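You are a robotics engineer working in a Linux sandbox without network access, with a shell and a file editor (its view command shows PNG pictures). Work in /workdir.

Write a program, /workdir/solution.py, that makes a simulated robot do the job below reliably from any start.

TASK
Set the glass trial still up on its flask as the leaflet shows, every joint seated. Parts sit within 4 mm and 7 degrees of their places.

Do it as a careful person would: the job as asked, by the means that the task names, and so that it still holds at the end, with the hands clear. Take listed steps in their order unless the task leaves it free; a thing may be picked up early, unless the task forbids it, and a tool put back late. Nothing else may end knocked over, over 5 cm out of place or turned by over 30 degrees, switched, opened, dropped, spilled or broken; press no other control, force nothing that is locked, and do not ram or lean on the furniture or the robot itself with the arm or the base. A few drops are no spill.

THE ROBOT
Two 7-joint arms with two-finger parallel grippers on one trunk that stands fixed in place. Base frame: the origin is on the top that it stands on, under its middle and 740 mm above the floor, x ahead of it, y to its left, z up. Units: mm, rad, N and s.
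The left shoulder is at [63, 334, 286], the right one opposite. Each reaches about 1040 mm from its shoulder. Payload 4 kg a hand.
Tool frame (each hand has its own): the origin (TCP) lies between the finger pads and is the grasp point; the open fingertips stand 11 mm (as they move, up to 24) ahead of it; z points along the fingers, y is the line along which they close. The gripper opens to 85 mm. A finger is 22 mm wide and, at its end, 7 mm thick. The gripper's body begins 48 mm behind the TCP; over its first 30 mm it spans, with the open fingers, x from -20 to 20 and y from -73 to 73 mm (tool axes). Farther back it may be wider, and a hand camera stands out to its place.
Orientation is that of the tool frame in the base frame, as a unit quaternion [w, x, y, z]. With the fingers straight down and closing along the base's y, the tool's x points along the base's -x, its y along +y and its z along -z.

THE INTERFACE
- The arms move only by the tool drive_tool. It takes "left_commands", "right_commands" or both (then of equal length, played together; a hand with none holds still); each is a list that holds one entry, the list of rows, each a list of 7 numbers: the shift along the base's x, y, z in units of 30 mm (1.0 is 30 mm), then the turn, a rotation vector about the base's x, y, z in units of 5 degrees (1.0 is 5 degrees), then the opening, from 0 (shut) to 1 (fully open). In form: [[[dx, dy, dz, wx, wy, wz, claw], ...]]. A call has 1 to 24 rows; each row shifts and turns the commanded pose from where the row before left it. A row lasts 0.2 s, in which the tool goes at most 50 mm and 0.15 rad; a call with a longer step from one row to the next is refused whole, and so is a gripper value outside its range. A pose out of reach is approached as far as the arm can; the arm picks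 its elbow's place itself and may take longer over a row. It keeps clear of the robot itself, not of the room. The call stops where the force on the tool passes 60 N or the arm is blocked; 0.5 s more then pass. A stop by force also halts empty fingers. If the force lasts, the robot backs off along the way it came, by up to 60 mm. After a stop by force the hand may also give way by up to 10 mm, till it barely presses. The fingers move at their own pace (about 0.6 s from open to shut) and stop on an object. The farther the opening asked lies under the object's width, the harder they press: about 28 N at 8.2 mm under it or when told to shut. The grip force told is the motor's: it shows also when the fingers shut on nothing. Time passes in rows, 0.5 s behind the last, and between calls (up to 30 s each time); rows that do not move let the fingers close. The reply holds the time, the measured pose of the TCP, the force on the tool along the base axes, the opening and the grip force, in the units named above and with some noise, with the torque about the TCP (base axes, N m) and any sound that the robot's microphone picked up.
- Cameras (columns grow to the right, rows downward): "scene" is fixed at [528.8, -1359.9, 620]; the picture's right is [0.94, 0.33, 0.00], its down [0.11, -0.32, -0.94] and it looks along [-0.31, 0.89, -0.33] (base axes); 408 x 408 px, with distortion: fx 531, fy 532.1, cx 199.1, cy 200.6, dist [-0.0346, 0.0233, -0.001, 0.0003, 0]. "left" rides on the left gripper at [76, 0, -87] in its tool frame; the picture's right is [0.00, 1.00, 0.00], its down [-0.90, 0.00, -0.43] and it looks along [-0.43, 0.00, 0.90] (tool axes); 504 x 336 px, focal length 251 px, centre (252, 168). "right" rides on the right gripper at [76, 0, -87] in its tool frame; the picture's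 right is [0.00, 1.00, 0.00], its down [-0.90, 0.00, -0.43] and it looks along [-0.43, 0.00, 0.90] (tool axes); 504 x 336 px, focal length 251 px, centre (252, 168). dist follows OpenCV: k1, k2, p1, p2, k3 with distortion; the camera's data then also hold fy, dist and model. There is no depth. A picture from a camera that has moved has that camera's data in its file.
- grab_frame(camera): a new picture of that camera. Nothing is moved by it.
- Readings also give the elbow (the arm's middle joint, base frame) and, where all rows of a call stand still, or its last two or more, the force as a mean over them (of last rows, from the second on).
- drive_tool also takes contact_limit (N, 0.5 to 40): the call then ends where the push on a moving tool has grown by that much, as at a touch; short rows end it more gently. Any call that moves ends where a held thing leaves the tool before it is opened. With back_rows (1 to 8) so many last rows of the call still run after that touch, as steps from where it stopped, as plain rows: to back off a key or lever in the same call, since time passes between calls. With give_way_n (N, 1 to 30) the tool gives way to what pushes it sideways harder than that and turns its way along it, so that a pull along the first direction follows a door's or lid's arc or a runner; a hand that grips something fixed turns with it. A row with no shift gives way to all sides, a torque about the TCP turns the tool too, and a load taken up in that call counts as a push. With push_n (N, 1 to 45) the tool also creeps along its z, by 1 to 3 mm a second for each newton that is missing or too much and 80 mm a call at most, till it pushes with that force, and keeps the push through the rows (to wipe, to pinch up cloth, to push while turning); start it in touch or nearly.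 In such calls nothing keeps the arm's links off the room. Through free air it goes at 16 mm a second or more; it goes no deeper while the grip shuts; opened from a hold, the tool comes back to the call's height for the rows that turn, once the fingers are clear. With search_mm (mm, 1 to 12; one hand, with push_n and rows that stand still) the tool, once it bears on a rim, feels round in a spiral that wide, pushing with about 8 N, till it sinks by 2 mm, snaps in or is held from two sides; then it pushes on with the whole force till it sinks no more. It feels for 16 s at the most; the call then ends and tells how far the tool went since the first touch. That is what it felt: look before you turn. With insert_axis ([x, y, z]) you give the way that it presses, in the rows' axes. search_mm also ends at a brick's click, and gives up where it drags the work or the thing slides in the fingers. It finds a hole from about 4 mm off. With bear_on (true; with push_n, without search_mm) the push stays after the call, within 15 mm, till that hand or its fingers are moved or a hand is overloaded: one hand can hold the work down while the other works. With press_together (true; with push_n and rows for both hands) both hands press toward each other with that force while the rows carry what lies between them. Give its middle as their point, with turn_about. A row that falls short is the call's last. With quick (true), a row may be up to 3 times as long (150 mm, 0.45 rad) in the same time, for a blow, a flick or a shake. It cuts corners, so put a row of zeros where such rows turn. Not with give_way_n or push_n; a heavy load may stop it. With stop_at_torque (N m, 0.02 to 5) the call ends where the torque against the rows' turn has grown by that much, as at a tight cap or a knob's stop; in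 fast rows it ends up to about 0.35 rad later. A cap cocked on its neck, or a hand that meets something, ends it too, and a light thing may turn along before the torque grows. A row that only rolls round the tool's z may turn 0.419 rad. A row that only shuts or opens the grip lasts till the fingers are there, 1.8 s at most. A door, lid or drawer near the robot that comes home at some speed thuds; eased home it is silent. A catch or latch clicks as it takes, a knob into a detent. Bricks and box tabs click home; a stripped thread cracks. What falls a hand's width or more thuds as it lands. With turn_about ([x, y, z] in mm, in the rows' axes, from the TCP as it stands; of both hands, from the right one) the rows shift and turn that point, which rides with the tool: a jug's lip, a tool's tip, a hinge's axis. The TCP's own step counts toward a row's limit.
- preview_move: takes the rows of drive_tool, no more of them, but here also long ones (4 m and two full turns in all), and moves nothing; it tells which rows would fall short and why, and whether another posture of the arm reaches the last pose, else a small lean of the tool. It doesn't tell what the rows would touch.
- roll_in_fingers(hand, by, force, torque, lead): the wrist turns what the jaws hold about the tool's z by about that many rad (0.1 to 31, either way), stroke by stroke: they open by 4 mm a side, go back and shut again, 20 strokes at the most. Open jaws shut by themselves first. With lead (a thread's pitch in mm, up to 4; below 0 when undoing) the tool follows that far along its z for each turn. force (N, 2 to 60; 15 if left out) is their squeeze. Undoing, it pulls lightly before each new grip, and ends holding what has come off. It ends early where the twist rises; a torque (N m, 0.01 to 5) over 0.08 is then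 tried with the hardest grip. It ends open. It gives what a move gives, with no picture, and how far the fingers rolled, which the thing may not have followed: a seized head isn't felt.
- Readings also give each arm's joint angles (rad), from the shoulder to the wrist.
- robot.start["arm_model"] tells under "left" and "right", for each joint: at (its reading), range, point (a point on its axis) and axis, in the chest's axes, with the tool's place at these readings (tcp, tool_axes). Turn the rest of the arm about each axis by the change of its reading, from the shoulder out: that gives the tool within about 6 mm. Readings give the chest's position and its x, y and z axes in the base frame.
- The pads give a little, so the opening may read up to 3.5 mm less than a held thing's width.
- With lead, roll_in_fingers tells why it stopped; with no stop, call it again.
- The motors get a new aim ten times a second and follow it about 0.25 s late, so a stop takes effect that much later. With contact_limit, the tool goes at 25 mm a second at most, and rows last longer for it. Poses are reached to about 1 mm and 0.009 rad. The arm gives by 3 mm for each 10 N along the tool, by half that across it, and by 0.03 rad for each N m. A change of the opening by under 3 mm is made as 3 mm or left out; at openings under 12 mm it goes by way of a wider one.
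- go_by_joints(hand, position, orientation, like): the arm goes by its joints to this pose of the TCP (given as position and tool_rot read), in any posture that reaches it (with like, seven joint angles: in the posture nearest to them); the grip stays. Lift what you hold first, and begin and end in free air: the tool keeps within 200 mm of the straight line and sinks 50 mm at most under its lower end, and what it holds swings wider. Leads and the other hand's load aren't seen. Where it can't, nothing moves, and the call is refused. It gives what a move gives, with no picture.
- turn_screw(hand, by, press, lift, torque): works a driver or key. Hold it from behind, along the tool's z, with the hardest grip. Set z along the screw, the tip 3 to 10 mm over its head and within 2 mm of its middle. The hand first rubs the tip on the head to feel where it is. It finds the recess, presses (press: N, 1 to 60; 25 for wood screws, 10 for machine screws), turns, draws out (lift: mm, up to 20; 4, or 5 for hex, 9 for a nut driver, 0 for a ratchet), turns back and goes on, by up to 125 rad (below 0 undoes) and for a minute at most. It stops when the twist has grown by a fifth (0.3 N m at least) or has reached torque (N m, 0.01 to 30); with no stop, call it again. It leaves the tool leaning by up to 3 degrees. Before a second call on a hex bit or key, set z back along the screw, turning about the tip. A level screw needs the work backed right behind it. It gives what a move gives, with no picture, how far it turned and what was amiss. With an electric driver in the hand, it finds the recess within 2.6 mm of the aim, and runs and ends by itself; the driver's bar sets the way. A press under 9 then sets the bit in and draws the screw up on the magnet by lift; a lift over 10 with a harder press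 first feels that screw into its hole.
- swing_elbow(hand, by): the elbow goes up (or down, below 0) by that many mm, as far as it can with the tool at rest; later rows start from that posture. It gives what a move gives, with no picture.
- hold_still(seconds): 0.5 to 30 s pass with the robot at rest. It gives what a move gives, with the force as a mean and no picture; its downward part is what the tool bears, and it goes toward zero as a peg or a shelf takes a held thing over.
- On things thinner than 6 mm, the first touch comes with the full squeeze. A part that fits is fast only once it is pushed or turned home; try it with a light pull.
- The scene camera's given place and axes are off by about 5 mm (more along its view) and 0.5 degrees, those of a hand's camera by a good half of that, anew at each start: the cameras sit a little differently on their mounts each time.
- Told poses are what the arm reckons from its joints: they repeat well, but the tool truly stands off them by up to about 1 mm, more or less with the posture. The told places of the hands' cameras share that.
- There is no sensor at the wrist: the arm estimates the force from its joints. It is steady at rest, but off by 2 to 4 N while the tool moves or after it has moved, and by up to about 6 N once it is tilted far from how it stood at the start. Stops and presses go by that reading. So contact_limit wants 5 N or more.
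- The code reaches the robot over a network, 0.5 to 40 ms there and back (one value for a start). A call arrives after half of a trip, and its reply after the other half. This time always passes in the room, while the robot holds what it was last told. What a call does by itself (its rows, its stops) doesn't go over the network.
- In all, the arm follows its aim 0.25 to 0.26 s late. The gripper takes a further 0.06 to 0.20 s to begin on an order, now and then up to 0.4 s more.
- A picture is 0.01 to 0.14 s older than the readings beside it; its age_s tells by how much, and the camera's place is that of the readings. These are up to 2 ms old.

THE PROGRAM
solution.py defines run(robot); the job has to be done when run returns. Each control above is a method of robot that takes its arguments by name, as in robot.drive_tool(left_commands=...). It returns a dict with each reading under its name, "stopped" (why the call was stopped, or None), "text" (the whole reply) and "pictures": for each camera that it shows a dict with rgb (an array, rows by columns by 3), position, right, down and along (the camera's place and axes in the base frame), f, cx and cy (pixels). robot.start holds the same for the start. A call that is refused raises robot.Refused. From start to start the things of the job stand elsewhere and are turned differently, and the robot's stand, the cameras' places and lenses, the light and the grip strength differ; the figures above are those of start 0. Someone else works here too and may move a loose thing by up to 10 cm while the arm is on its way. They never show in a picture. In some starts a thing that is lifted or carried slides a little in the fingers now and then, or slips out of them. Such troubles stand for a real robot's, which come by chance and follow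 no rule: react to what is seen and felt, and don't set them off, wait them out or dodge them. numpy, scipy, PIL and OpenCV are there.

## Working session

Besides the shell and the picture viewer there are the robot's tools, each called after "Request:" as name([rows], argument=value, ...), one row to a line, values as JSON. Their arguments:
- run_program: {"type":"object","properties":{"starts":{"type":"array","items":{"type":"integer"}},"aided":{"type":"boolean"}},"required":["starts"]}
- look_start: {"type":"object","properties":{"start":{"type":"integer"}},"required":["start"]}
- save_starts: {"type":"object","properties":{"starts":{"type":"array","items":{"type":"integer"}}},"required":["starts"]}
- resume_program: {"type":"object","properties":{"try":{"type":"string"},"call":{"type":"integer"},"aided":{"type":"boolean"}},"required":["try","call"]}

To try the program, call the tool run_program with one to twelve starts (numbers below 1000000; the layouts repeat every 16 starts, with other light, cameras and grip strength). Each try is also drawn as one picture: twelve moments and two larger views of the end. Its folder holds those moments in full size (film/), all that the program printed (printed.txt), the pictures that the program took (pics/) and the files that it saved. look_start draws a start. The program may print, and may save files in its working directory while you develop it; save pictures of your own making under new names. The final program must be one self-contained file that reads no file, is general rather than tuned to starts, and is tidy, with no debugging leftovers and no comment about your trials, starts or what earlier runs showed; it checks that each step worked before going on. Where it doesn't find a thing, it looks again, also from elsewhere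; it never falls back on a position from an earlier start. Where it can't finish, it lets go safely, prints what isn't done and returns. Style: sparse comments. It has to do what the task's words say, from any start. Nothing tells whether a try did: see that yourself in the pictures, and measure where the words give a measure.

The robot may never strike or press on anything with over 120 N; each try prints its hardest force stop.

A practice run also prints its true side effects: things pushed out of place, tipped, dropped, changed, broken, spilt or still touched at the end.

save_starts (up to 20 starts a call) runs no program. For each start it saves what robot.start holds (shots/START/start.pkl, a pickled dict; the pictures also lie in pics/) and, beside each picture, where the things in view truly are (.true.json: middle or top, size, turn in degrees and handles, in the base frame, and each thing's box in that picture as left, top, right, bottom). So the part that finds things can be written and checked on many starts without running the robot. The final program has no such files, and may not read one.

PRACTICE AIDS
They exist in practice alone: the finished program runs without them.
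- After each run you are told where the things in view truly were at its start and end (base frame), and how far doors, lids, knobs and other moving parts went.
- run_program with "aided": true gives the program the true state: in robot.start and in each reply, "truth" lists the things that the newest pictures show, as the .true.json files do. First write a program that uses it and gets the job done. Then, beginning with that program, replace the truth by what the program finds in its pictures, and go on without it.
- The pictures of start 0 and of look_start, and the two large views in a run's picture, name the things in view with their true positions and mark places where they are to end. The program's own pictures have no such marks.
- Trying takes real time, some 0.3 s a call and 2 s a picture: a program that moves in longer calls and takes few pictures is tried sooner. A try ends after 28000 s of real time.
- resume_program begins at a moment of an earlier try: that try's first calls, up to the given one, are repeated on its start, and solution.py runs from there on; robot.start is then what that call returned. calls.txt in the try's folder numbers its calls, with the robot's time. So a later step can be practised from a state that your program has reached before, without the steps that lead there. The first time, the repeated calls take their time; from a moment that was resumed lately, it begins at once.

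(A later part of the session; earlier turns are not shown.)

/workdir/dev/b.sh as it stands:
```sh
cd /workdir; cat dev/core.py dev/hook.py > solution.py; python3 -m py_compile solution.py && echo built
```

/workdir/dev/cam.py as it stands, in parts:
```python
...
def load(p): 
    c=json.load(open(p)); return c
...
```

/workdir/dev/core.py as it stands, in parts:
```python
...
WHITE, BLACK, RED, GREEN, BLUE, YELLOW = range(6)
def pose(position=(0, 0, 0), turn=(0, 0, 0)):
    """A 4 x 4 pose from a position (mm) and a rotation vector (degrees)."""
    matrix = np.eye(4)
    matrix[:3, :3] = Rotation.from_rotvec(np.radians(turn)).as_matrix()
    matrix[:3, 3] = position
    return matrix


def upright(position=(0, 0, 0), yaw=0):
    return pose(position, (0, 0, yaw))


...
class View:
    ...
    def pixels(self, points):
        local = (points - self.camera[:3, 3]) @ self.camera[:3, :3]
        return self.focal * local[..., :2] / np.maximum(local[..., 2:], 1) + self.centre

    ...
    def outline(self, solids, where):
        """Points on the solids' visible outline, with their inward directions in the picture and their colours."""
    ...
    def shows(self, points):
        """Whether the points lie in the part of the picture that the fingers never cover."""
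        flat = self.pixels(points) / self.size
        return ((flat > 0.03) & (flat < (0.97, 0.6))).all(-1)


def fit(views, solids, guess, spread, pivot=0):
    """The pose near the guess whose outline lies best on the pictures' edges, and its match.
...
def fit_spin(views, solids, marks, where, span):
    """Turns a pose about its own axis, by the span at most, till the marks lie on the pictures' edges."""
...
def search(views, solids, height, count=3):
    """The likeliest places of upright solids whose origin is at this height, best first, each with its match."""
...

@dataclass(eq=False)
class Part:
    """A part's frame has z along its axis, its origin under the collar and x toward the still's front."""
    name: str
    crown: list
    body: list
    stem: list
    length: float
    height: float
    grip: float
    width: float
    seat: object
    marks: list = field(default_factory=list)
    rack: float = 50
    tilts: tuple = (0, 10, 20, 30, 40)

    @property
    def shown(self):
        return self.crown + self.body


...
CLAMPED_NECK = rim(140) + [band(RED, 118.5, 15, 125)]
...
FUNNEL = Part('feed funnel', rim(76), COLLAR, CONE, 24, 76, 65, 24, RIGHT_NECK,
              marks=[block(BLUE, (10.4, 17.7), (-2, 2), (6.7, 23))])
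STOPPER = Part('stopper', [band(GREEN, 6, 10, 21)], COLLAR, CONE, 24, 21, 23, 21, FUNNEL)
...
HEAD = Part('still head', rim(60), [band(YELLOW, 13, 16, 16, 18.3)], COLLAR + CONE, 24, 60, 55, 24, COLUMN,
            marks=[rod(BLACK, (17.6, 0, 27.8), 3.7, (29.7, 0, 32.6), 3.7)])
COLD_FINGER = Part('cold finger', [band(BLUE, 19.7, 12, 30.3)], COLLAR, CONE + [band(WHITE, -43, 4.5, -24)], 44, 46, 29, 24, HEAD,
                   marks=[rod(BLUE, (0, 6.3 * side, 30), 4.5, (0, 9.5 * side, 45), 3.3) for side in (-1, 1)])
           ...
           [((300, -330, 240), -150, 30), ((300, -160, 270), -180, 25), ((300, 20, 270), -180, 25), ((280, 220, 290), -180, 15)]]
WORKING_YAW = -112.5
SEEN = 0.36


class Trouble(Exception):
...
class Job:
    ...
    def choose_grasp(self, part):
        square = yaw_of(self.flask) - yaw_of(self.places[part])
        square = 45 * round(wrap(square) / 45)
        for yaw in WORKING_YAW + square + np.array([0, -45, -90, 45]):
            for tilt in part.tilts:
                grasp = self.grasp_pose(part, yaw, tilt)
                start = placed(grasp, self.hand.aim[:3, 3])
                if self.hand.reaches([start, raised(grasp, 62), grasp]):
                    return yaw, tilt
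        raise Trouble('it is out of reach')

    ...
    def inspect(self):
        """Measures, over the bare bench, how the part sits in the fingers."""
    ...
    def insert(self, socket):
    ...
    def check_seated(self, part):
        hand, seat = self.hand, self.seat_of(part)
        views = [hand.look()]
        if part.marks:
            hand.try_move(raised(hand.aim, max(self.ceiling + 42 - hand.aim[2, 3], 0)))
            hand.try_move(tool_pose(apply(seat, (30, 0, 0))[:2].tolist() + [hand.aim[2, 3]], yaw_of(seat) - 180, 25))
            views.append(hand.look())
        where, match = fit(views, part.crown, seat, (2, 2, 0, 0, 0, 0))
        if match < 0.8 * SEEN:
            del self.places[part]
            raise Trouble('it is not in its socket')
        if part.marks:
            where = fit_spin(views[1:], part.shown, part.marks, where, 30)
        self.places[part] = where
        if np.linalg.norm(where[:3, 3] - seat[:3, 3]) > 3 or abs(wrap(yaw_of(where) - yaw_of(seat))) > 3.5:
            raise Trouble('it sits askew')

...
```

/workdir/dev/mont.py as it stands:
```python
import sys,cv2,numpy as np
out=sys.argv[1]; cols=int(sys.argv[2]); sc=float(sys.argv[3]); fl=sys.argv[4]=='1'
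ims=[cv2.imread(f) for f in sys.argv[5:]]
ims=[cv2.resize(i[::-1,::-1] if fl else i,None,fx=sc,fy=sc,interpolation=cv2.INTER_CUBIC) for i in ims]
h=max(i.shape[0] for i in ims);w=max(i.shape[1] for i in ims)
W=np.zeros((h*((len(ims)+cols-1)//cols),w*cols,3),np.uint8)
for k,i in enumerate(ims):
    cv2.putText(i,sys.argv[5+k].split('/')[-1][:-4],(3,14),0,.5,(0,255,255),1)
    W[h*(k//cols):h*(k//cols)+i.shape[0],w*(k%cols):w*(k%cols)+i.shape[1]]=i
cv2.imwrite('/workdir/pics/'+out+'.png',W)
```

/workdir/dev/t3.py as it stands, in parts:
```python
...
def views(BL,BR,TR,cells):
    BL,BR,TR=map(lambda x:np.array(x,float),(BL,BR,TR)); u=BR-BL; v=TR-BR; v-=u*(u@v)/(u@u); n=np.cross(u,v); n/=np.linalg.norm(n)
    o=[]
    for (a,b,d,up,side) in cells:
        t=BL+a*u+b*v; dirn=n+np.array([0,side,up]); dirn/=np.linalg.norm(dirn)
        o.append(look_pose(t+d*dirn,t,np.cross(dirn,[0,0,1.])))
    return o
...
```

```bash
cd /workdir; grep -vE "^  #" runs/009_start14/log.txt | cut -c1-175; ls runs/009_start14/pics | head -5;  ls runs/009_start14/pics | wc -l; du -sh runs/009_start14; df -h . | tail -1
```

```text
    spin find_flask -0.1 from -0.0 
    fit find_flask [ 119.  -153.7    0. ] yaw -0.2 lean [0. 0.]  m 0.66 moved [ 0.  -0.1  0. ] 
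CAL mount [-1.6  1.4 -0.3] flask [ 115.6 -150.7   -0.2] yaw 0.1 lean [0. 0.] 
    spin find_parts 0.4 from 0.1 
    spin find_parts 0.6 from 0.1 
    spin find_parts -1.6 from 0.1 
FOUND thermometer adapter [164.5  68.9  50. ] yaw 0.1 lean [0. 0.] 
FOUND thermometer [ 168.1 -499.8   97. ] yaw 0.1 lean [0. 0.] 
FOUND packed column [165.7 134.2  50. ] yaw 0.1 lean [0. 0.] 
FOUND cold finger [164.2   2.6  50. ] yaw 0.4 lean [0. 0.] 
FOUND stopper [ 166.1 -306.    50. ] yaw 0.1 lean [0. 0.] 
FOUND still head [ 167.5 -371.2   50. ] yaw 0.6 lean [0. 0.] 
FOUND feed funnel [ 167.3 -436.7   50. ] yaw -1.6 lean [0. 0.] 
===== thermometer adapter
  preview every row is in reach
    fit pick [164.9  69.9  50. ] yaw 0.1 lean [0. 0.]  m 0.76 moved [0.5 1.  0. ]  | true [165.  71.  50.] y0 t0
    fit inspect [ 271.8 -199.8  137.6] yaw -112.8 lean [-0.5 -1. ]  m 0.50 moved [ 0.4  0.3 -0.9]  | true [ 272. -199.  139.] y0 t0
    fit crown_in_hand [ 271.9 -199.9  137.7] yaw -112.8 lean [-0.5 -1. ]  m 0.58 moved [ 0.1 -0.   0.1]  | true [ 272. -199.  139.] y0 t0
    fit crown_in_hand [ 115.4 -191.5  165.1] yaw -112.4 lean [0.2 0. ]  m 0.58 moved [ 0.1 -0.  -0.5]  | true [ 115. -190.  167.] y1 t1
    fit check_seated [ 116.1 -190.2  135.8] yaw 0.1 lean [0. 0.]  m 0.75 moved [0.5 0.5 0. ]  | true [ 116. -190.  136.] y1 t0
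===== thermometer
  preview every row is in reach
    fit pick [ 166.3 -502.6   97. ] yaw 0.1 lean [0. 0.]  m 0.69 moved [-1.7 -2.8  0. ]  | true [ 165. -502.   97.] y0 t1
    fit inspect [ 271.  -200.6  209. ] yaw -112.3 lean [-0.   0.4]  m 0.55 moved [0.3 0.  0.4]  | true [ 270. -200.  208.] y0 t1
    fit crown_in_hand [ 271.  -200.6  209. ] yaw -112.3 lean [-0.   0.4]  m 0.43 moved [-0.  0.  0.]  | true [ 270. -200.  208.] y0 t1
    fit crown_in_hand [ 115.9 -189.9  264.4] yaw -112.5 lean [-0.1  0. ]  m 0.46 moved [-0.1  0.   0. ]  | true [ 115. -189.  264.] y0 t0
    fit check_seated [ 115.7 -190.2  163.8] yaw 0.1 lean [0. 0.]  m 0.71 moved [-0.5  0.1  0. ]  | true [ 115. -189.  164.] y0 t0
===== feed funnel
  preview left hand would fall short: row 2, 3 (row 2: joint 4 at its end (1 is at the shoulder); short by 86.0 mm and 0.0 rad; no clear pos
  preview left hand would fall short: row 2, 3 (row 2: joint 4 at its end (1 is at the shoulder); short by 22.0 mm and 0.0 rad; no clear pos
  preview every row is in reach
    fit pick [ 166.2 -437.6   50. ] yaw -1.6 lean [0. 0.]  m 0.64 moved [-1. -1.  0.]  | true [ 164.5 -437.    50. ] y0 t0
    spin pick -1.3 from -1.6  | true [ 164.5 -437.    50. ] y0 t0
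    fit inspect [ 270.8 -202.3  138.3] yaw -112.5 lean [-0.1 -0.5]  m 0.61 moved [-0.3 -0.7 -1.4]  | true [ 270.5 -201.   140. ] y1 t0
    spin inspect 0.2 from -0.0  | true [ 270.5 -201.   140. ] y1 t0
    fit crown_in_hand [ 270.8 -202.3  138.3] yaw -112.5 lean [-0.1 -0.5]  m 0.62 moved [ 0. -0. -0.]  | true [ 270.5 -201.   140. ] y1 t0
    fit crown_in_hand [ 115.2 -111.1  165.7] yaw -112.6 lean [0.3 0. ]  m 0.60 moved [ 0.2 -0.1 -0. ]  | true [ 115.5 -110.   167. ] y1 t1
    fit check_seated [ 115.2 -110.5  135.8] yaw 0.1 lean [0. 0.]  m 0.71 moved [-0.3  0.2  0. ]  | true [ 115.5 -110.   136. ] y1 t0
    spin check_seated -0.2 from 0.1  | true [ 115.5 -110.   136. ] y1 t0
===== stopper
  preview left hand would fall short: row 3 (row 3: the arm would meet the robot's body; short by 46.0 mm and 0.0 rad; no clear posture reac
  preview every row is in reach
    fit pick [ 164.9 -305.2   50. ] yaw 0.1 lean [0. 0.]  m 0.66 moved [-1.2  0.8  0. ]  | true [ 165.  -305.    50.5] y0 t0
    fit inspect [ 271.6 -199.8  138.3] yaw -112.2 lean [-0.1  1.1]  m 0.43 moved [ 1.1  0.8 -0.5]  | true [ 271.  -200.   138.5] y-1 t1
    fit crown_in_hand [ 271.8 -199.9  138.2] yaw -112.2 lean [-0.1  1.1]  m 0.40 moved [ 0.1 -0.  -0. ]  | true [ 271.  -200.   138.5] y-1 t1
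    fit crown_in_hand [ 115.  -110.5  242.3] yaw -112.1 lean [-0.2 -0.3]  m 0.46 moved [-0.3  0.1  0.5]  | true [ 115.  -110.   242.5] y-1 t1
    fit check_seated [ 115.4 -111.1  211.8] yaw 0.1 lean [0. 0.]  m 0.63 moved [ 0.3 -0.5  0. ]  | true [ 115.  -111.   212.5] y-1 t0
===== packed column
  preview every row is in reach
    fit pick [164.7 136.1  50. ] yaw 0.1 lean [0. 0.]  m 0.72 moved [-1.   1.9  0. ]  | true [165. 137.  50.] y0 t0
    fit inspect [ 270.5 -201.3  138.1] yaw -112.8 lean [-0.4  0.4]  m 0.64 moved [ 0.1 -0.9 -0.1]  | true [ 270. -200.  139.] y0 t1
    fit crown_in_hand [ 270.5 -201.3  138.1] yaw -112.8 lean [-0.4  0.4]  m 0.69 moved [ 0. -0. -0.]  | true [ 270. -200.  139.] y0 t1
    fit crown_in_hand [ 115.3 -151.1  167.4] yaw -112.4 lean [ 0.  -0.1]  m 0.68 moved [ 0.2 -0.1 -1. ]  | true [ 115. -149.  169.] y0 t0
    fit check_seated [ 115.6 -150.2  139.8] yaw 0.1 lean [0. 0.]  m 0.73 moved [0.1 0.5 0. ]  | true [ 115. -150.  140.] y0 t0
===== still head
  preview left hand would fall short: row 2, 3 (row 2: the arm would meet the other arm; short by 9.0 mm and 0.0 rad; no clear posture reach
  preview left hand would fall short: row 2, 3 (row 2: the arm would meet the other arm; short by 6.0 mm and 0.0 rad; no clear posture reach
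  preview left hand would fall short: row 2, 3 (row 2: the arm would meet the other arm; short by 3.0 mm and 0.0 rad; no clear posture reach
  preview left hand would fall short: row 3 (row 3: the arm would meet the robot's body; short by 50.0 mm and 0.0 rad; no clear posture reac
  preview every row is in reach
    fit pick [ 166.3 -370.    50. ] yaw 0.6 lean [0. 0.]  m 0.59 moved [-1.2  1.2  0. ]  | true [ 165. -371.   50.] y0 t0
    spin pick -0.8 from 0.6  | true [ 165. -371.   50.] y0 t0
    fit inspect [ 270.2 -203.1  138.5] yaw -112.6 lean [ 0.1 -0.9]  m 0.53 moved [ 0.1 -1.  -0.6]  | true [ 269. -203.  139.] y1 t0
    spin inspect 2.6 from 0.0  | true [ 269. -203.  139.] y1 t0
    fit crown_in_hand [ 269.9 -203.   138.6] yaw -112.6 lean [ 0.1 -0.9]  m 0.49 moved [-0.2  0.1  0. ]  | true [ 269. -203.  139.] y1 t0
    fit crown_in_hand [ 114.8 -150.   225.6] yaw -115.2 lean [ 0.1 -0.2]  m 0.45 moved [-0.5  0.2  0.1]  | true [ 114. -150.  226.] y-2 t1
    fit check_seated [ 114.7 -150.8  195.8] yaw 0.1 lean [0. 0.]  m 0.62 moved [-0.9 -0.6  0. ]  | true [ 115. -150.  196.] y-2 t0
    spin check_seated -3.7 from 0.1  | true [ 115. -150.  196.] y-2 t0
!! TROUBLE check_seated it sits askew
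  preview every row is in reach
    fit pick [ 115.4 -150.4  195.8] yaw -3.7 lean [0. 0.]  m 0.69 moved [0.7 0.4 0. ]  | true [ 115. -150.  196.] y-2 t0
    spin pick -2.3 from -3.7  | true [ 115. -150.  196.] y-2 t0
    fit inspect [ 269.8 -201.6  138.8] yaw -112.7 lean [-0.  -0.1]  m 0.63 moved [-0.4 -0.5 -0.3]  | true [ 269. -201.  139.] y0 t0
    spin inspect 0.0 from -0.2  | true [ 269. -201.  139.] y0 t0
    fit crown_in_hand [ 269.8 -201.6  138.9] yaw -112.7 lean [-0.  -0.1]  m 0.70 moved [-0.  0.  0.]  | true [ 269. -201.  139.] y0 t0
    fit crown_in_hand [ 116.2 -150.2  225.3] yaw -112.6 lean [0.2 0.1]  m 0.66 moved [-0.1  0.  -0. ]  | true [ 116. -150.  226.] y0 t1
    fit check_seated [ 115.7 -150.   195.8] yaw 0.1 lean [0. 0.]  m 0.73 moved [0.1 0.1 0. ]  | true [ 115. -150.  196.] y0 t0
    spin check_seated -0.2 from 0.1  | true [ 115. -150.  196.] y0 t0
===== cold finger
  preview every row is in reach
    fit pick [164.8   3.4  50. ] yaw 0.4 lean [0. 0.]  m 0.66 moved [0.6 0.8 0. ]  | true [165.   5.  50.] y0 t0
    spin pick 0.4 from 0.4  | true [165.   5.  50.] y0 t0
    fit inspect [ 272.1 -200.4  158.6] yaw -112.2 lean [-0.6 -0.6]  m 0.53 moved [ 0.7 -0.2 -0.8]  | true [ 272. -199.  160.] y0 t0
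    spin inspect -0.0 from 0.4  | true [ 272. -199.  160.] y0 t0
    fit crown_in_hand [ 272.2 -200.4  158.7] yaw -112.2 lean [-0.6 -0.6]  m 0.43 moved [ 0.  -0.   0.1]  | true [ 272. -199.  160.] y0 t0
    fit crown_in_hand [ 115.7 -149.9  306. ] yaw -112.1 lean [-0.1  0.3]  m 0.48 moved [-0.2  0.1  0.2]  | true [ 116. -148.  307.] y0 t1
    fit check_seated [ 115.  -150.4  255.8] yaw 0.1 lean [0. 0.]  m 0.55 moved [-0.8 -0.4  0. ]  | true [ 115. -149.  256.] y0 t0
    spin check_seated -2.9 from 0.1  | true [ 115. -149.  256.] y0 t0
000_left.json
000_left.png
000_right.json
000_right.png
000_scene.json
94
16M	runs/009_start14
/dev/vda        252G  2.0G   80G   3% /
```

View /workdir/runs/009_start14/film.png

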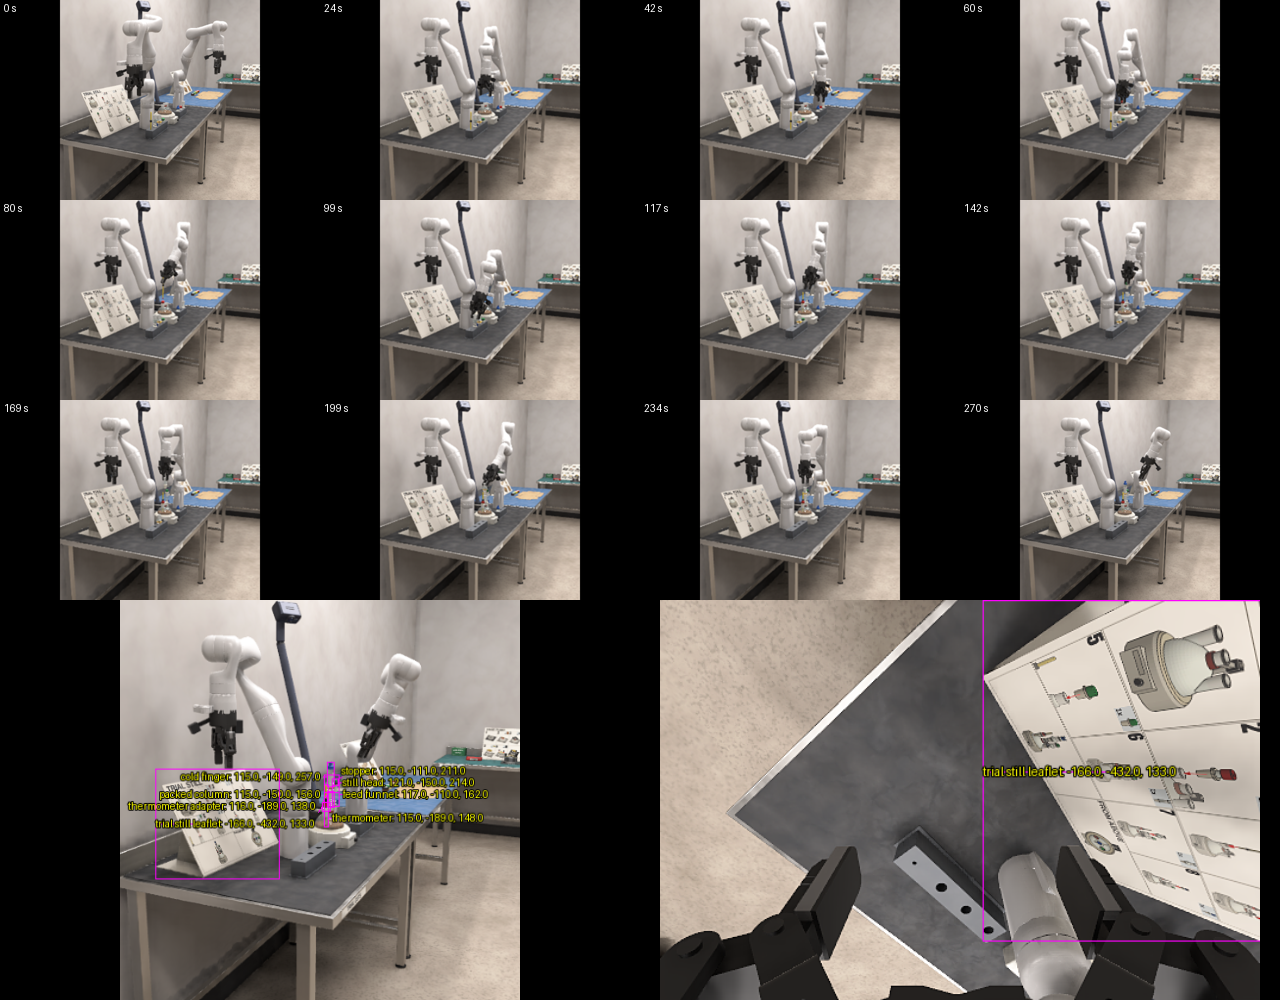

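```bash
cd /workdir; python3 - <<'E'
s=open('dev/core.py').read()
def rep(a,b):
    global s
    assert s.count(a)==1,(a,s.count(a)); s=s.replace(a,b)
rep("WORKING_YAW = -112.5\n","")
rep("@dataclass(eq=False)","WORKING_YAW = -112.5\n\n\n@dataclass(eq=False)")
rep("    tilts: tuple = (0, 10, 20, 30, 40)\n","    yaw: float = WORKING_YAW\n    tilts: tuple = (0, 10, 20, 30, 40)\n")
rep("(29.7, 0, 32.6), 3.7)])","(29.7, 0, 32.6), 3.7)], yaw=WORKING_YAW - 45, tilts=(20, 30, 40))")
rep("(6.7, 23))])","(6.7, 23))], tilts=(25, 35, 15))")
rep("for yaw in WORKING_YAW + square + np.array([0, -45, -90, 45]):","for yaw in part.yaw + square + np.array([0, -45, 45, -90]):")
rep("fit_spin(views[1:], part.shown","fit_spin(views, part.shown")
open('dev/core.py','w').write(s)
E
sh dev/b.sh
cat > dev/sum.py <<'E'
import sys,glob,re
for f in sorted(glob.glob(f'/workdir/runs/{sys.argv[1]}_start*/log.txt'),key=lambda f:int(re.findall(r'start(\d+)',f)[0])):
    part=''; o=[]
    for l in open(f):
        if l.startswith('====='): part=l[6:].strip()[-8:]
        if l.startswith('!!') or 'REFUSED' in l or 'heard' in l or ('stopped' in l and not re.search(r'insert|pick',l)): o.append(part+': '+l.strip()[:150])
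        m=re.search(r'fit inspect.*moved \[(.*?)\]',l)
        if m and sum(float(x)**2 for x in m[1].split())>2.8**2: o.append(part+' JUMP '+m[1])
    print(f.split('/')[-2],*o,sep='\n    ')
E
```

```text
built
```

Request:
run_program(starts=[15,16,17,18,19,20,21,22,23,24,25,26], aided=true)

```text
start 15: the program ran to its end; ended at 241 s after 207 calls; force stops 0; side effects: none; picture: runs/010_start15/film.png
truly, at the start (base frame, mm): packed column middle [165.0, 137.0, 66.0], turned 90.0 degrees; still head middle [171.0, -371.0, 68.0], turned 90.0 degrees; cold finger middle [165.0, 5.0, 51.0], turned 90.0 degrees; thermometer adapter middle [165.0, 71.0, 52.0], turned 90.0 degrees; thermometer middle [165.0, -502.0, 81.0], turned 90.0 degrees; feed funnel middle [167.0, -437.0, 76.0], turned 90.0 degrees; stopper middle [165.0, -305.0, 49.0], turned 90.0 degrees
truly, at the end (base frame, mm): packed column middle [115.0, -150.0, 156.0], turned 90.0 degrees; still head middle [121.0, -150.0, 214.0], turned 90.0 degrees; cold finger middle [116.0, -150.0, 257.0], turned 91.0 degrees; thermometer adapter middle [116.0, -191.0, 138.0], turned 90.0 degrees; thermometer middle [116.0, -191.0, 148.0], turned 90.0 degrees; feed funnel middle [116.0, -110.0, 162.0], turned 91.0 degrees; stopper middle [114.0, -110.0, 211.0], turned 90.0 degrees; trial still leaflet middle [-154.0, -407.0, 133.0], turned 90.0 degrees
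stopper: the arm fell short
packed column: it slid in the fingers
The still is set up.

start 16: the program ran to its end; ended at 230 s after 191 calls; force stops 0; side effects: none; picture: runs/010_start16/film.png
truly, at the start (base frame, mm): packed column middle [165.0, 137.0, 66.0], turned 90.0 degrees; still head middle [171.0, -371.0, 68.0], turned 90.0 degrees; cold finger middle [165.0, 5.0, 51.0], turned 90.0 degrees; thermometer adapter middle [165.0, 71.0, 52.0], turned 90.0 degrees; thermometer middle [165.0, -502.0, 81.0], turned 90.0 degrees; feed funnel middle [167.0, -437.0, 76.0], turned 90.0 degrees; stopper middle [165.0, -305.0, 49.0], turned 90.0 degrees
truly, at the end (base frame, mm): packed column middle [115.0, -150.0, 156.0], turned 90.0 degrees; still head middle [121.0, -150.0, 214.0], turned 90.0 degrees; cold finger middle [115.0, -150.0, 257.0], turned 91.0 degrees; thermometer adapter middle [115.0, -190.0, 138.0], turned 90.0 degrees; thermometer middle [115.0, -191.0, 148.0], turned 90.0 degrees; feed funnel middle [116.0, -110.0, 162.0], turned 90.0 degrees; stopper middle [115.0, -111.0, 211.0], turned 91.0 degrees; trial still leaflet middle [-173.0, -340.0, 133.0], turned 87.0 degrees
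The still is set up.

start 17: the program ran to its end; ended at 234 s after 191 calls; force stops 0; side effects: none; picture: runs/010_start17/film.png
truly, at the start (base frame, mm): packed column middle [165.0, 137.0, 66.0], turned 90.0 degrees; still head middle [171.0, -371.0, 68.0], turned 90.0 degrees; cold finger middle [165.0, 5.0, 51.0], turned 90.0 degrees; thermometer adapter middle [165.0, 71.0, 52.0], turned 90.0 degrees; thermometer middle [165.0, -502.0, 81.0], turned 90.0 degrees; feed funnel middle [167.0, -437.0, 76.0], turned 90.0 degrees; stopper middle [165.0, -305.0, 49.0], turned 90.0 degrees
truly, at the end (base frame, mm): packed column middle [115.0, -150.0, 156.0], turned 90.0 degrees; still head middle [122.0, -150.0, 214.0], turned 89.0 degrees; cold finger middle [116.0, -150.0, 257.0], turned 90.0 degrees; thermometer adapter middle [114.0, -191.0, 138.0], turned 90.0 degrees; thermometer middle [114.0, -191.0, 148.0], turned 90.0 degrees; feed funnel middle [117.0, -110.0, 162.0], turned 92.0 degrees; stopper middle [115.0, -111.0, 211.0], turned 91.0 degrees; trial still leaflet middle [-160.0, -483.0, 133.0], turned 97.0 degrees
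The still is set up.

start 18: the program crashed; ended at 29 s after 18 calls; force stops 0; side effects: none; picture: runs/010_start18/film.png
truly, at the start (base frame, mm): packed column middle [165.0, 137.0, 66.0], turned 90.0 degrees; still head middle [171.0, -371.0, 68.0], turned 90.0 degrees; cold finger middle [165.0, 5.0, 51.0], turned 90.0 degrees; thermometer adapter middle [165.0, 71.0, 52.0], turned 90.0 degrees; thermometer middle [165.0, -502.0, 81.0], turned 90.0 degrees; feed funnel middle [166.0, -437.0, 76.0], turned 90.0 degrees; stopper middle [165.0, -305.0, 49.0], turned 90.0 degrees
truly, at the end (base frame, mm): packed column middle [165.0, 137.0, 66.0], turned 90.0 degrees; still head middle [171.0, -371.0, 68.0], turned 90.0 degrees; cold finger middle [165.0, 5.0, 51.0], turned 90.0 degrees; thermometer adapter middle [165.0, 71.0, 52.0], turned 90.0 degrees; thermometer middle [165.0, -502.0, 81.0], turned 90.0 degrees; feed funnel middle [166.0, -437.0, 76.0], turned 90.0 degrees; stopper middle [165.0, -305.0, 49.0], turned 90.0 degrees; trial still leaflet middle [-162.0, -324.0, 133.0], turned 86.0 degrees
Traceback (most recent call last):
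  File "solution.py", line 637, in run
    def run(robot): _run(_R(robot))
                    ~~~~^^^^^^^^^^^
  File "solution.py", line 575, in run
    views = job.find_flask()
  File "solution.py", line 385, in find_flask
    raise Trouble('the flask was not found')
<run_path>.Trouble: the flask was not found

start 19: the program ran to its end; ended at 268 s after 215 calls; force stops 0; side effects: none; picture: runs/010_start19/film.png
truly, at the start (base frame, mm): packed column middle [165.0, 137.0, 66.0], turned 90.0 degrees; still head middle [171.0, -371.0, 68.0], turned 90.0 degrees; cold finger middle [165.0, 5.0, 51.0], turned 90.0 degrees; thermometer adapter middle [165.0, 71.0, 52.0], turned 90.0 degrees; thermometer middle [165.0, -502.0, 81.0], turned 90.0 degrees; feed funnel middle [166.0, -437.0, 76.0], turned 90.0 degrees; stopper middle [165.0, -305.0, 49.0], turned 90.0 degrees
truly, at the end (base frame, mm): packed column middle [115.0, -150.0, 156.0], turned 90.0 degrees; still head middle [122.0, -151.0, 214.0], turned 90.0 degrees; cold finger middle [116.0, -150.0, 257.0], turned 85.0 degrees; thermometer adapter middle [115.0, -190.0, 138.0], turned 90.0 degrees; thermometer middle [114.0, -190.0, 148.0], turned 90.0 degrees; feed funnel middle [117.0, -110.0, 162.0], turned 91.0 degrees; stopper middle [115.0, -111.0, 211.0], turned 90.0 degrees; trial still leaflet middle [-149.0, -338.0, 133.0], turned 102.0 degrees
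cold finger: it sits askew
The still is set up.

start 20: the program crashed; ended at 28 s after 18 calls; force stops 0; side effects: none; picture: runs/010_start20/film.png
truly, at the start (base frame, mm): packed column middle [165.0, 137.0, 66.0], turned 90.0 degrees; still head middle [171.0, -371.0, 68.0], turned 90.0 degrees; cold finger middle [165.0, 5.0, 51.0], turned 90.0 degrees; thermometer adapter middle [165.0, 71.0, 52.0], turned 90.0 degrees; thermometer middle [165.0, -502.0, 81.0], turned 90.0 degrees; feed funnel middle [167.0, -437.0, 76.0], turned 90.0 degrees; stopper middle [165.0, -305.0, 49.0], turned 90.0 degrees
truly, at the end (base frame, mm): packed column middle [165.0, 137.0, 66.0], turned 90.0 degrees; still head middle [171.0, -371.0, 68.0], turned 90.0 degrees; cold finger middle [165.0, 5.0, 51.0], turned 90.0 degrees; thermometer adapter middle [165.0, 71.0, 52.0], turned 90.0 degrees; thermometer middle [165.0, -502.0, 81.0], turned 90.0 degrees; feed funnel middle [167.0, -437.0, 76.0], turned 90.0 degrees; stopper middle [165.0, -305.0, 49.0], turned 90.0 degrees; trial still leaflet middle [-154.0, -436.0, 133.0], turned 79.0 degrees
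Traceback (most recent call last):
  File "solution.py", line 637, in run
    def run(robot): _run(_R(robot))
                    ~~~~^^^^^^^^^^^
  File "solution.py", line 575, in run
    views = job.find_flask()
  File "solution.py", line 385, in find_flask
    raise Trouble('the flask was not found')
<run_path>.Trouble: the flask was not found

start 21: the program ran to its end; ended at 240 s after 199 calls; force stops 0; side effects: none; picture: runs/010_start21/film.png
truly, at the start (base frame, mm): packed column middle [165.0, 137.0, 66.0], turned 90.0 degrees; still head middle [171.0, -371.0, 68.0], turned 90.0 degrees; thermometer middle [165.0, -502.0, 81.0], turned 90.0 degrees; feed funnel middle [166.0, -437.0, 76.0], turned 90.0 degrees; stopper middle [165.0, -305.0, 49.0], turned 90.0 degrees
truly, at the end (base frame, mm): packed column middle [115.0, -150.0, 156.0], turned 90.0 degrees; still head middle [121.0, -151.0, 214.0], turned 90.0 degrees; cold finger middle [115.0, -150.0, 257.0], turned 90.0 degrees; thermometer adapter middle [116.0, -191.0, 138.0], turned 90.0 degrees; thermometer middle [116.0, -191.0, 148.0], turned 85.0 degrees; feed funnel middle [117.0, -110.0, 162.0], turned 90.0 degrees; stopper middle [115.0, -110.0, 211.0], turned 90.0 degrees; trial still leaflet middle [-166.0, -361.0, 133.0], turned 85.0 degrees
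stopper: the arm fell short
The still is set up.

start 22: the program ran to its end; ended at 241 s after 191 calls; force stops 0; side effects: none; picture: runs/010_start22/film.png
truly, at the start (base frame, mm): packed column middle [165.0, 137.0, 66.0], turned 90.0 degrees; still head middle [171.0, -371.0, 68.0], turned 90.0 degrees; cold finger middle [165.0, 5.0, 51.0], turned 90.0 degrees; thermometer adapter middle [165.0, 71.0, 52.0], turned 90.0 degrees; thermometer middle [165.0, -502.0, 81.0], turned 90.0 degrees; feed funnel middle [166.0, -437.0, 76.0], turned 90.0 degrees; stopper middle [165.0, -305.0, 49.0], turned 90.0 degrees; trial still leaflet middle [-112.0, -494.0, 133.0], turned 86.0 degrees
truly, at the end (base frame, mm): packed column middle [115.0, -150.0, 156.0], turned 90.0 degrees; still head middle [121.0, -150.0, 214.0], turned 89.0 degrees; cold finger middle [115.0, -150.0, 257.0], turned 91.0 degrees; thermometer adapter middle [116.0, -191.0, 138.0], turned 90.0 degrees; thermometer middle [116.0, -190.0, 148.0], turned 90.0 degrees; feed funnel middle [117.0, -110.0, 162.0], turned 93.0 degrees; stopper middle [115.0, -110.0, 211.0], turned 90.0 degrees; trial still leaflet middle [-112.0, -494.0, 133.0], turned 86.0 degrees
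The still is set up.

start 23: the program ran to its end; ended at 242 s after 199 calls; force stops 0; side effects: none; picture: runs/010_start23/film.png
truly, at the start (base frame, mm): packed column middle [165.0, 137.0, 66.0], turned 90.0 degrees; still head middle [171.0, -371.0, 68.0], turned 90.0 degrees; cold finger middle [165.0, 5.0, 51.0], turned 90.0 degrees; thermometer adapter middle [165.0, 71.0, 52.0], turned 90.0 degrees; thermometer middle [165.0, -502.0, 81.0], turned 90.0 degrees; feed funnel middle [166.0, -437.0, 76.0], turned 90.0 degrees; stopper middle [165.0, -305.0, 49.0], turned 90.0 degrees; trial still leaflet middle [-107.0, -441.0, 133.0], turned 88.0 degrees
truly, at the end (base frame, mm): packed column middle [115.0, -150.0, 156.0], turned 90.0 degrees; still head middle [121.0, -151.0, 214.0], turned 90.0 degrees; cold finger middle [116.0, -151.0, 257.0], turned 90.0 degrees; thermometer adapter middle [116.0, -191.0, 138.0], turned 90.0 degrees; thermometer middle [116.0, -191.0, 148.0], turned 90.0 degrees; feed funnel middle [117.0, -110.0, 162.0], turned 92.0 degrees; stopper middle [115.0, -111.0, 211.0], turned 90.0 degrees; trial still leaflet middle [-107.0, -441.0, 133.0], turned 88.0 degrees
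stopper: the arm fell short
The still is set up.

start 24: the program ran to its end; ended at 236 s after 191 calls; force stops 0; side effects: none; picture: runs/010_start24/film.png
truly, at the start (base frame, mm): packed column middle [165.0, 137.0, 66.0], turned 90.0 degrees; still head middle [171.0, -371.0, 68.0], turned 90.0 degrees; cold finger middle [165.0, 5.0, 51.0], turned 90.0 degrees; thermometer adapter middle [165.0, 71.0, 52.0], turned 90.0 degrees; thermometer middle [165.0, -502.0, 81.0], turned 90.0 degrees; feed funnel middle [166.0, -437.0, 76.0], turned 90.0 degrees; stopper middle [165.0, -305.0, 49.0], turned 90.0 degrees
truly, at the end (base frame, mm): packed column middle [115.0, -150.0, 156.0], turned 90.0 degrees; still head middle [122.0, -150.0, 214.0], turned 90.0 degrees; cold finger middle [116.0, -149.0, 257.0], turned 90.0 degrees; thermometer adapter middle [116.0, -191.0, 138.0], turned 90.0 degrees; thermometer middle [115.0, -191.0, 148.0], turned 83.0 degrees; feed funnel middle [116.0, -110.0, 162.0], turned 89.0 degrees; stopper middle [115.0, -110.0, 211.0], turned 79.0 degrees; trial still leaflet middle [-164.0, -445.0, 133.0], turned 98.0 degrees
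The still is set up.

start 25: the program ran to its end; ended at 233 s after 191 calls; force stops 0; side effects: none; picture: runs/010_start25/film.png
truly, at the start (base frame, mm): packed column middle [165.0, 137.0, 66.0], turned 90.0 degrees; still head middle [171.0, -371.0, 68.0], turned 90.0 degrees; cold finger middle [165.0, 5.0, 51.0], turned 90.0 degrees; thermometer adapter middle [165.0, 71.0, 52.0], turned 90.0 degrees; thermometer middle [165.0, -502.0, 81.0], turned 90.0 degrees; feed funnel middle [166.0, -437.0, 76.0], turned 90.0 degrees; stopper middle [165.0, -305.0, 49.0], turned 90.0 degrees
truly, at the end (base frame, mm): packed column middle [115.0, -150.0, 156.0], turned 90.0 degrees; still head middle [122.0, -150.0, 214.0], turned 90.0 degrees; cold finger middle [116.0, -150.0, 257.0], turned 89.0 degrees; thermometer adapter middle [116.0, -191.0, 138.0], turned 90.0 degrees; thermometer middle [116.0, -191.0, 148.0], turned 90.0 degrees; feed funnel middle [117.0, -110.0, 162.0], turned 92.0 degrees; stopper middle [115.0, -110.0, 211.0], turned 90.0 degrees; trial still leaflet middle [-127.0, -409.0, 133.0], turned 89.0 degrees
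The still is set up.

start 26: the program crashed; ended at 30 s after 18 calls; force stops 0; side effects: none; picture: runs/010_start26/film.png
truly, at the start (base frame, mm): packed column middle [165.0, 137.0, 66.0], turned 90.0 degrees; still head middle [171.0, -371.0, 68.0], turned 90.0 degrees; cold finger middle [165.0, 5.0, 51.0], turned 90.0 degrees; thermometer adapter middle [165.0, 71.0, 52.0], turned 90.0 degrees; thermometer middle [165.0, -502.0, 81.0], turned 90.0 degrees; feed funnel middle [167.0, -437.0, 76.0], turned 90.0 degrees; stopper middle [165.0, -305.0, 49.0], turned 90.0 degrees
truly, at the end (base frame, mm): packed column middle [165.0, 137.0, 66.0], turned 90.0 degrees; still head middle [171.0, -371.0, 68.0], turned 90.0 degrees; cold finger middle [165.0, 5.0, 51.0], turned 90.0 degrees; thermometer adapter middle [165.0, 71.0, 52.0], turned 90.0 degrees; thermometer middle [165.0, -502.0, 81.0], turned 90.0 degrees; feed funnel middle [167.0, -437.0, 76.0], turned 90.0 degrees; stopper middle [165.0, -305.0, 49.0], turned 90.0 degrees; trial still leaflet middle [-168.0, -361.0, 133.0], turned 92.0 degrees
Traceback (most recent call last):
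  File "solution.py", line 637, in run
    def run(robot): _run(_R(robot))
                    ~~~~^^^^^^^^^^^
  File "solution.py", line 575, in run
    views = job.find_flask()
  File "solution.py", line 385, in find_flask
    raise Trouble('the flask was not found')
<run_path>.Trouble: the flask was not found
```

```bash
cd /workdir; python3 dev/sum.py 010; grep -v "^  #" runs/010_start18/log.txt | cut -c1-150; grep -B7 -A3 "fell short" runs/010_start15/log.txt | cut -c1-200; awk '/===== cold/,0' runs/010_start19/log.txt | grep -E "spin|inspect|TROUBLE" | grep -v "^  #" | cut -c1-170; python3 dev/mont.py m1 4 0.9 1 $(ls runs/010_start18/pics/*left.png | tail -8)
```

```text
010_start15
    stopper: !! TROUBLE pick the arm fell short
    d column: !! TROUBLE insert it slid in the fingers
    d column JUMP 0.2 1.1 2.8
010_start16
    rmometer JUMP 1.1 2.4 1.1
010_start17
010_start18
010_start19
    d finger: !! TROUBLE check_seated it sits askew
010_start20
010_start21
    rmometer JUMP 0.7 2.7 0.8
    stopper: !! TROUBLE pick the arm fell short
010_start22
010_start23
    stopper: !! TROUBLE pick the arm fell short
010_start24
010_start25
010_start26
    spin find_flask -179.4 from -0.0 
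    fit find_flask [ 127.3 -145.9    0. ] yaw 179.5 lean [0. 0.]  m 0.25 moved [0.  2.9 0. ] 
    spin find_flask 43.2 from -0.0 
    fit find_flask [ 132.3 -188.6    0. ] yaw 43.2 lean [0. 0.]  m 0.13 moved [0.  0.3 0. ] 
    spin find_flask -90.7 from -0.0 
    fit find_flask [198.8 135.2   0. ] yaw -91.2 lean [0. 0.]  m 0.07 moved [ 0.1 -0.   0. ] 
    spin find_flask -179.5 from -0.0 
    fit find_flask [ 128.  -145.9    0. ] yaw 179.9 lean [0. 0.]  m 0.19 moved [ 0.6 -0.4  0. ] 
    spin find_flask 60.6 from -0.0 
    fit find_flask [300.6 364.3   0. ] yaw 61.6 lean [0. 0.]  m 0.13 moved [-0.   0.5  0. ] 
    spin find_flask -45.5 from -0.0 
    fit find_flask [ 132.  -114.9    0. ] yaw -42.6 lean [0. 0.]  m 0.07 moved [-0.2 -0.1  0. ] 
  #92 118s pick [239.7, -289.2, 199.3] F[-1.7, -1.2, 1.5] w43.2
  preview every row is in reach
  #94 120s pick [185.7, -288.3, 199.9] F[-0.5, -0.7, 0.1] w43.2
  #95 123s pick [164.7, -304.9, 130.7] F[-1.6, -0.2, -0.1] w43.2
  #96 PIC pick
    fit pick [ 165.1 -305.5   50. ] yaw 0.3 lean [0. 0.]  m 0.63 moved [ 0.  -0.3  0. ]  | true [ 165.  -305.    50.5] y0 t0
  #97 125s pick [165.7, -304.2, 130.9] F[-1.9, -0.8, -0.4] w43.2
!! TROUBLE pick the arm fell short
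  #98 126s clear_out [166.0, -304.9, 140.4] F[-2.5, -1.0, 0.5] w43.2
  #99 127s clear_out [240.6, -253.6, 190.4] F[-2.4, -1.1, 0.6] w43.2
  #100 128s pick [240.0, -289.8, 199.4] F[-1.6, 0.5, 1.0] w43.2
    spin pick -1.0 from -1.5  | true [165.   5.  50.] y0 t0
    fit inspect [ 269.4 -201.1  158.3] yaw -112.4 lean [-0.1 -0.4]  m 0.48 moved [0.  0.3 0.1]  | true [ 270. -200.  158.] y1 t0
    spin inspect -0.2 from 0.0  | true [ 270. -200.  158.] y1 t0
    spin check_seated 13.1 from 0.2  | true [ 116. -150.  256.] y13 t0
!! TROUBLE check_seated it sits askew
    spin pick 13.5 from 13.1  | true [ 116. -150.  256.] y13 t0
    fit inspect [ 270.1 -200.2  159.9] yaw -112.6 lean [-0.9 -0.2]  m 0.45 moved [ 0.2  0.9 -0.1]  | true [ 271. -199.  160.] y-11 t0
    spin inspect -6.2 from -0.0  | true [ 271. -199.  160.] y-11 t0
    spin check_seated -2.0 from 0.2  | true [ 116. -150.  256.] y-5 t0
```

View /workdir/pics/m1.png

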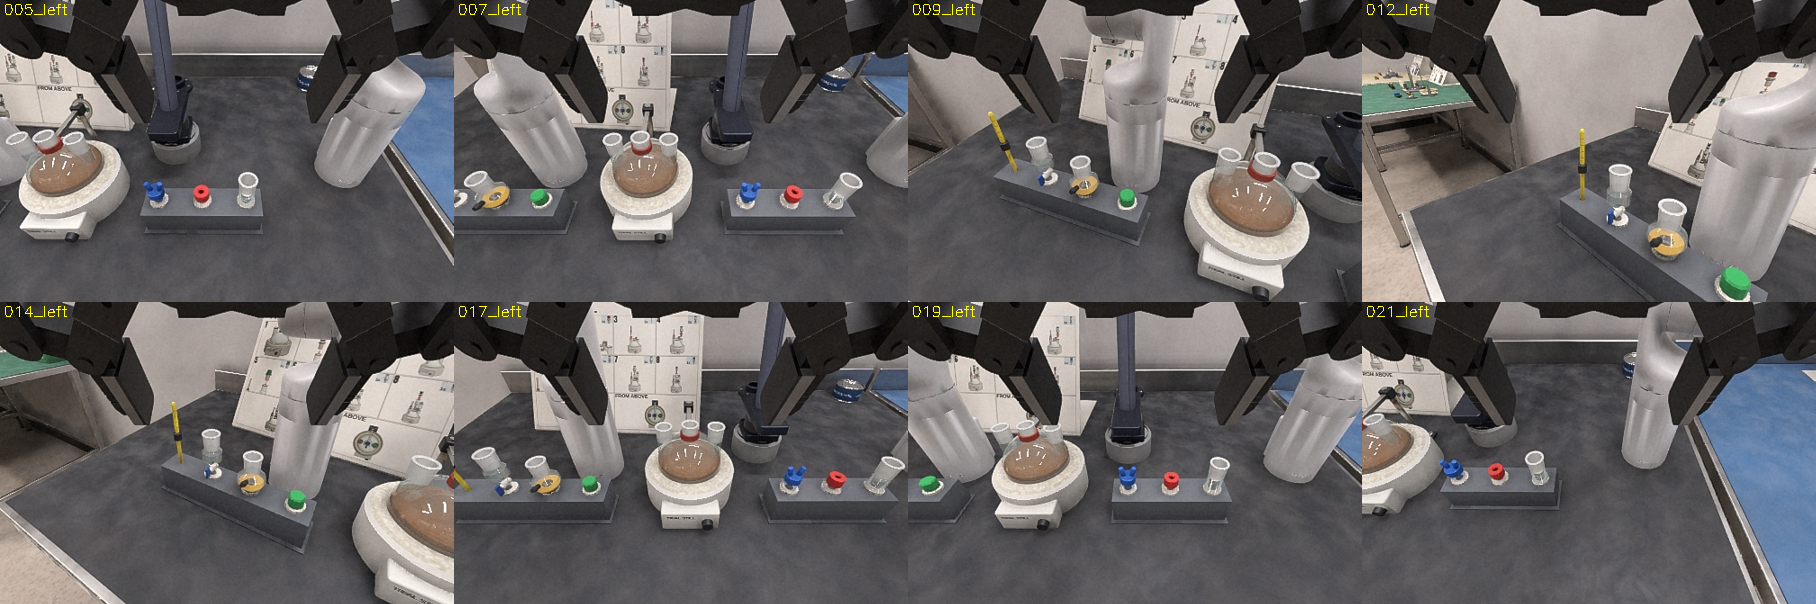

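```bash
cd /workdir; cat > dev/off.py <<'E'
import sys,glob,json,re,time; sys.path.insert(0,'/workdir/dev')
from core import *
np.set_printoptions(precision=1,suppress=True,linewidth=170)
def pic(f):
    d=json.load(open(f[:-4]+'.json')); d['rgb']=cv2.imread(f)[:,:,::-1]; return d
def pics(run): return sorted(glob.glob(f'/workdir/runs/{run}/pics/*_left.png'))[1:]
def mount(run):
    m=re.search(r'CAL mount \[(.*?)\]',open(f'/workdir/runs/{run}/log.txt').read())
    return pose([float(x) for x in m[1].split()]) if m else np.eye(4)
def draw(v,rgb,solids,T,sc=3,pad=25):
    im=cv2.resize(np.ascontiguousarray(rgb[:,:,::-1]),None,fx=sc,fy=sc,interpolation=cv2.INTER_CUBIC)
    uv=v.pixels(v.outline(solids,T)[0])
    for u in uv: cv2.circle(im,tuple(int(round(x)) for x in ((u+.5)*sc-.5)*8),5,(255,0,255),-1,cv2.LINE_AA,3)
    a=np.maximum(uv.min(0)-pad,0).astype(int)*sc; b=(uv.max(0)+pad).astype(int)*sc
    return im[a[1]:b[1],a[0]:b[0]][::-1,::-1]
def sheet(ims,name='m1',cols=7):
    h=max(i.shape[0] for i in ims);w=max(i.shape[1] for i in ims)
    W=np.zeros((h*((len(ims)+cols-1)//cols),w*min(cols,len(ims)),3),np.uint8)
    for k,i in enumerate(ims): W[h*(k//cols):h*(k//cols)+i.shape[0],w*(k%cols):w*(k%cols)+i.shape[1]]=i
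    cv2.imwrite(f'/workdir/pics/{name}.png',W)
E
cat > dev/v7.py <<'E'
from off import *
for r in ('010_start18','010_start20','010_start26','010_start16'):
    V=[View(pic(f),np.eye(4)) for f in pics(r)[:4]]
    for v in V[:3]:
        w,m=fit([v],CLAMPED_NECK,pose((115,-150,0)),(4,4,0,0,0,0))
        print(r,w[:2,3],round(m,2),v.shows(np.array([[120,-144,140],[120,-144,0]])),[(x[:2,3],round(float(m),2)) for x,m in search([v],CLAMPED_NECK,0)])
E
cd dev; python3 v7.py
```

```text
010_start18 [ 126.8 -136.6] 0.63 [ True  True] [(array([ 126.9, -136.6]), 0.63), (array([131.3, -94.4]), 0.45), (array([198.7, 135.2]), 0.21)]
010_start18 [ 127.1 -144.7] 0.67 [ True  True] [(array([ 127.1, -144.7]), 0.67), (array([ 131.3, -105.9]), 0.49), (array([ 131.3, -181.4]), 0.48)]
010_start18 [ 127.  -149.7] 0.65 [ True  True] [(array([ 127. , -149.6]), 0.65), (array([ 132.3, -113.8]), 0.47), (array([ 132.1, -188.9]), 0.42)]
010_start20 [ 120.3 -145.1] 0.62 [ True  True] [(array([ 120.3, -145.1]), 0.61), (array([ 124.4, -101.9]), 0.46), (array([192.7, 131.8]), 0.27)]
010_start20 [ 119.4 -150.1] 0.7 [ True  True] [(array([ 119.5, -150.1]), 0.7), (array([ 123.8, -110.5]), 0.52), (array([ 123.9, -187.2]), 0.5)]
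010_start20 [ 119.  -154.2] 0.68 [ True  True] [(array([ 119.1, -154.2]), 0.68), (array([ 124.6, -193.8]), 0.5), (array([ 124.3, -117.9]), 0.5)]
010_start26 [ 120.7 -142.8] 0.62 [ True  True] [(array([ 120.7, -142.8]), 0.62), (array([125. , -99.9]), 0.44), (array([215.3,  81. ]), 0.2)]
010_start26 [ 120.2 -148. ] 0.66 [ True  True] [(array([ 120.3, -148. ]), 0.66), (array([ 124.4, -108.7]), 0.49), (array([ 124.9, -185.3]), 0.47)]
010_start26 [ 118.8 -153.5] 0.67 [ True  True] [(array([ 118.9, -153.5]), 0.67), (array([ 124.2, -117.3]), 0.49), (array([ 124.2, -193. ]), 0.46)]
010_start16 [ 116.5 -152.2] 0.66 [ True  True] [(array([ 116.5, -152.3]), 0.66), (array([ 121.3, -107.1]), 0.49), (array([193.9, 136. ]), 0.42)]
010_start16 [ 116.9 -148.7] 0.69 [ True  True] [(array([ 117. , -148.7]), 0.69), (array([ 121.2, -187.8]), 0.53), (array([ 121.5, -107.6]), 0.53)]
010_start16 [ 117.5 -145.8] 0.68 [ True  True] [(array([ 117.5, -145.8]), 0.68), (array([ 123.3, -108.1]), 0.51), (array([ 122.8, -187. ]), 0.48)]
```

```bash
cd /workdir/dev; cat > v8.py <<'E'
from off import *
r='010_start19'; P=pics(r); M=mount(r); o=[]
for f,T in ((P[-10],None),(P[-4],None),(P[-2],None),(P[-1],None),(P[-7],None),(P[-5],None)):
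    pass
for f,p,y in ((P[-4],(270.1,-200.2,159.9),-11),(P[-2],(116,-150,256),-5),(P[-1],(116,-150,256),-5),(P[-7],(116,-150,256),13),(P[-6],(116,-150,256),13),(P[-9],(269.4,-201.1,158.3),1)):
    d=pic(f); v=View(d,M); w,m=fit([v],COLD_FINGER.crown,upright(p,y),(1,1,0,0,0,0))
    o.append(draw(v,d['rgb'],COLD_FINGER.crown+COLD_FINGER.marks,w,5,6)); o.append(draw(v,d['rgb'],[(WHITE,np.r_[COLD_FINGER.crown[0][1]*(1,1,1),COLD_FINGER.marks[0][1],COLD_FINGER.marks[1][1]]*(1.1,1.1,1))],w,5,4))
sheet(o[::2]+o[1::2],cols=6)
E
python3 v8.py; grep -B3 -A12 "fell short" ../runs/010_start15/log.txt | cut -c1-200 | tail -9; grep -h "preview" ../runs/010_start{15,16,17}/log.txt | cut -c1-110 | sort | uniq -c
```

```text
  preview left hand would fall short: row 3 (row 3: joint 6, 7 at its end (1 is at the shoulder); short by 30.0 mm and 0.035 rad; no clear p
  preview every row is in reach
  #103 128s pick [185.2, -289.6, 200.4] F[0.5, -1.6, -0.9] w43.2
  #104 129s pick [165.8, -304.5, 130.7] F[-2.3, -0.8, -0.3] w43.2
  #105 PIC pick
    fit pick [ 164.8 -305.    50. ] yaw 0.3 lean [0. 0.]  m 0.62 moved [-0.3  0.4  0. ]  | true [ 165.  -305.    50.5] y0 t0
  #106 130s pick [165.5, -303.4, 111.0] F[-2.8, -1.6, 0.1] w43.2
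  #107 132s pick [165.1, -303.5, 81.0] F[-0.5, -0.2, -0.2] w43.2
  #108 133s pick [165.3, -303.6, 81.1] F[0.0, -0.4, 0.2] w20.8
     22   preview every row is in reach
      1   preview left hand would fall short: row 2, 3 (row 2: the arm would meet the robot's body; short by 4.0 mm an
      1   preview left hand would fall short: row 3 (row 3: joint 6, 7 at its end (1 is at the shoulder); short by 30.
      1   preview left hand would fall short: row 3 (row 3: the arm would meet the robot's body; short by 45.0 mm and 
```

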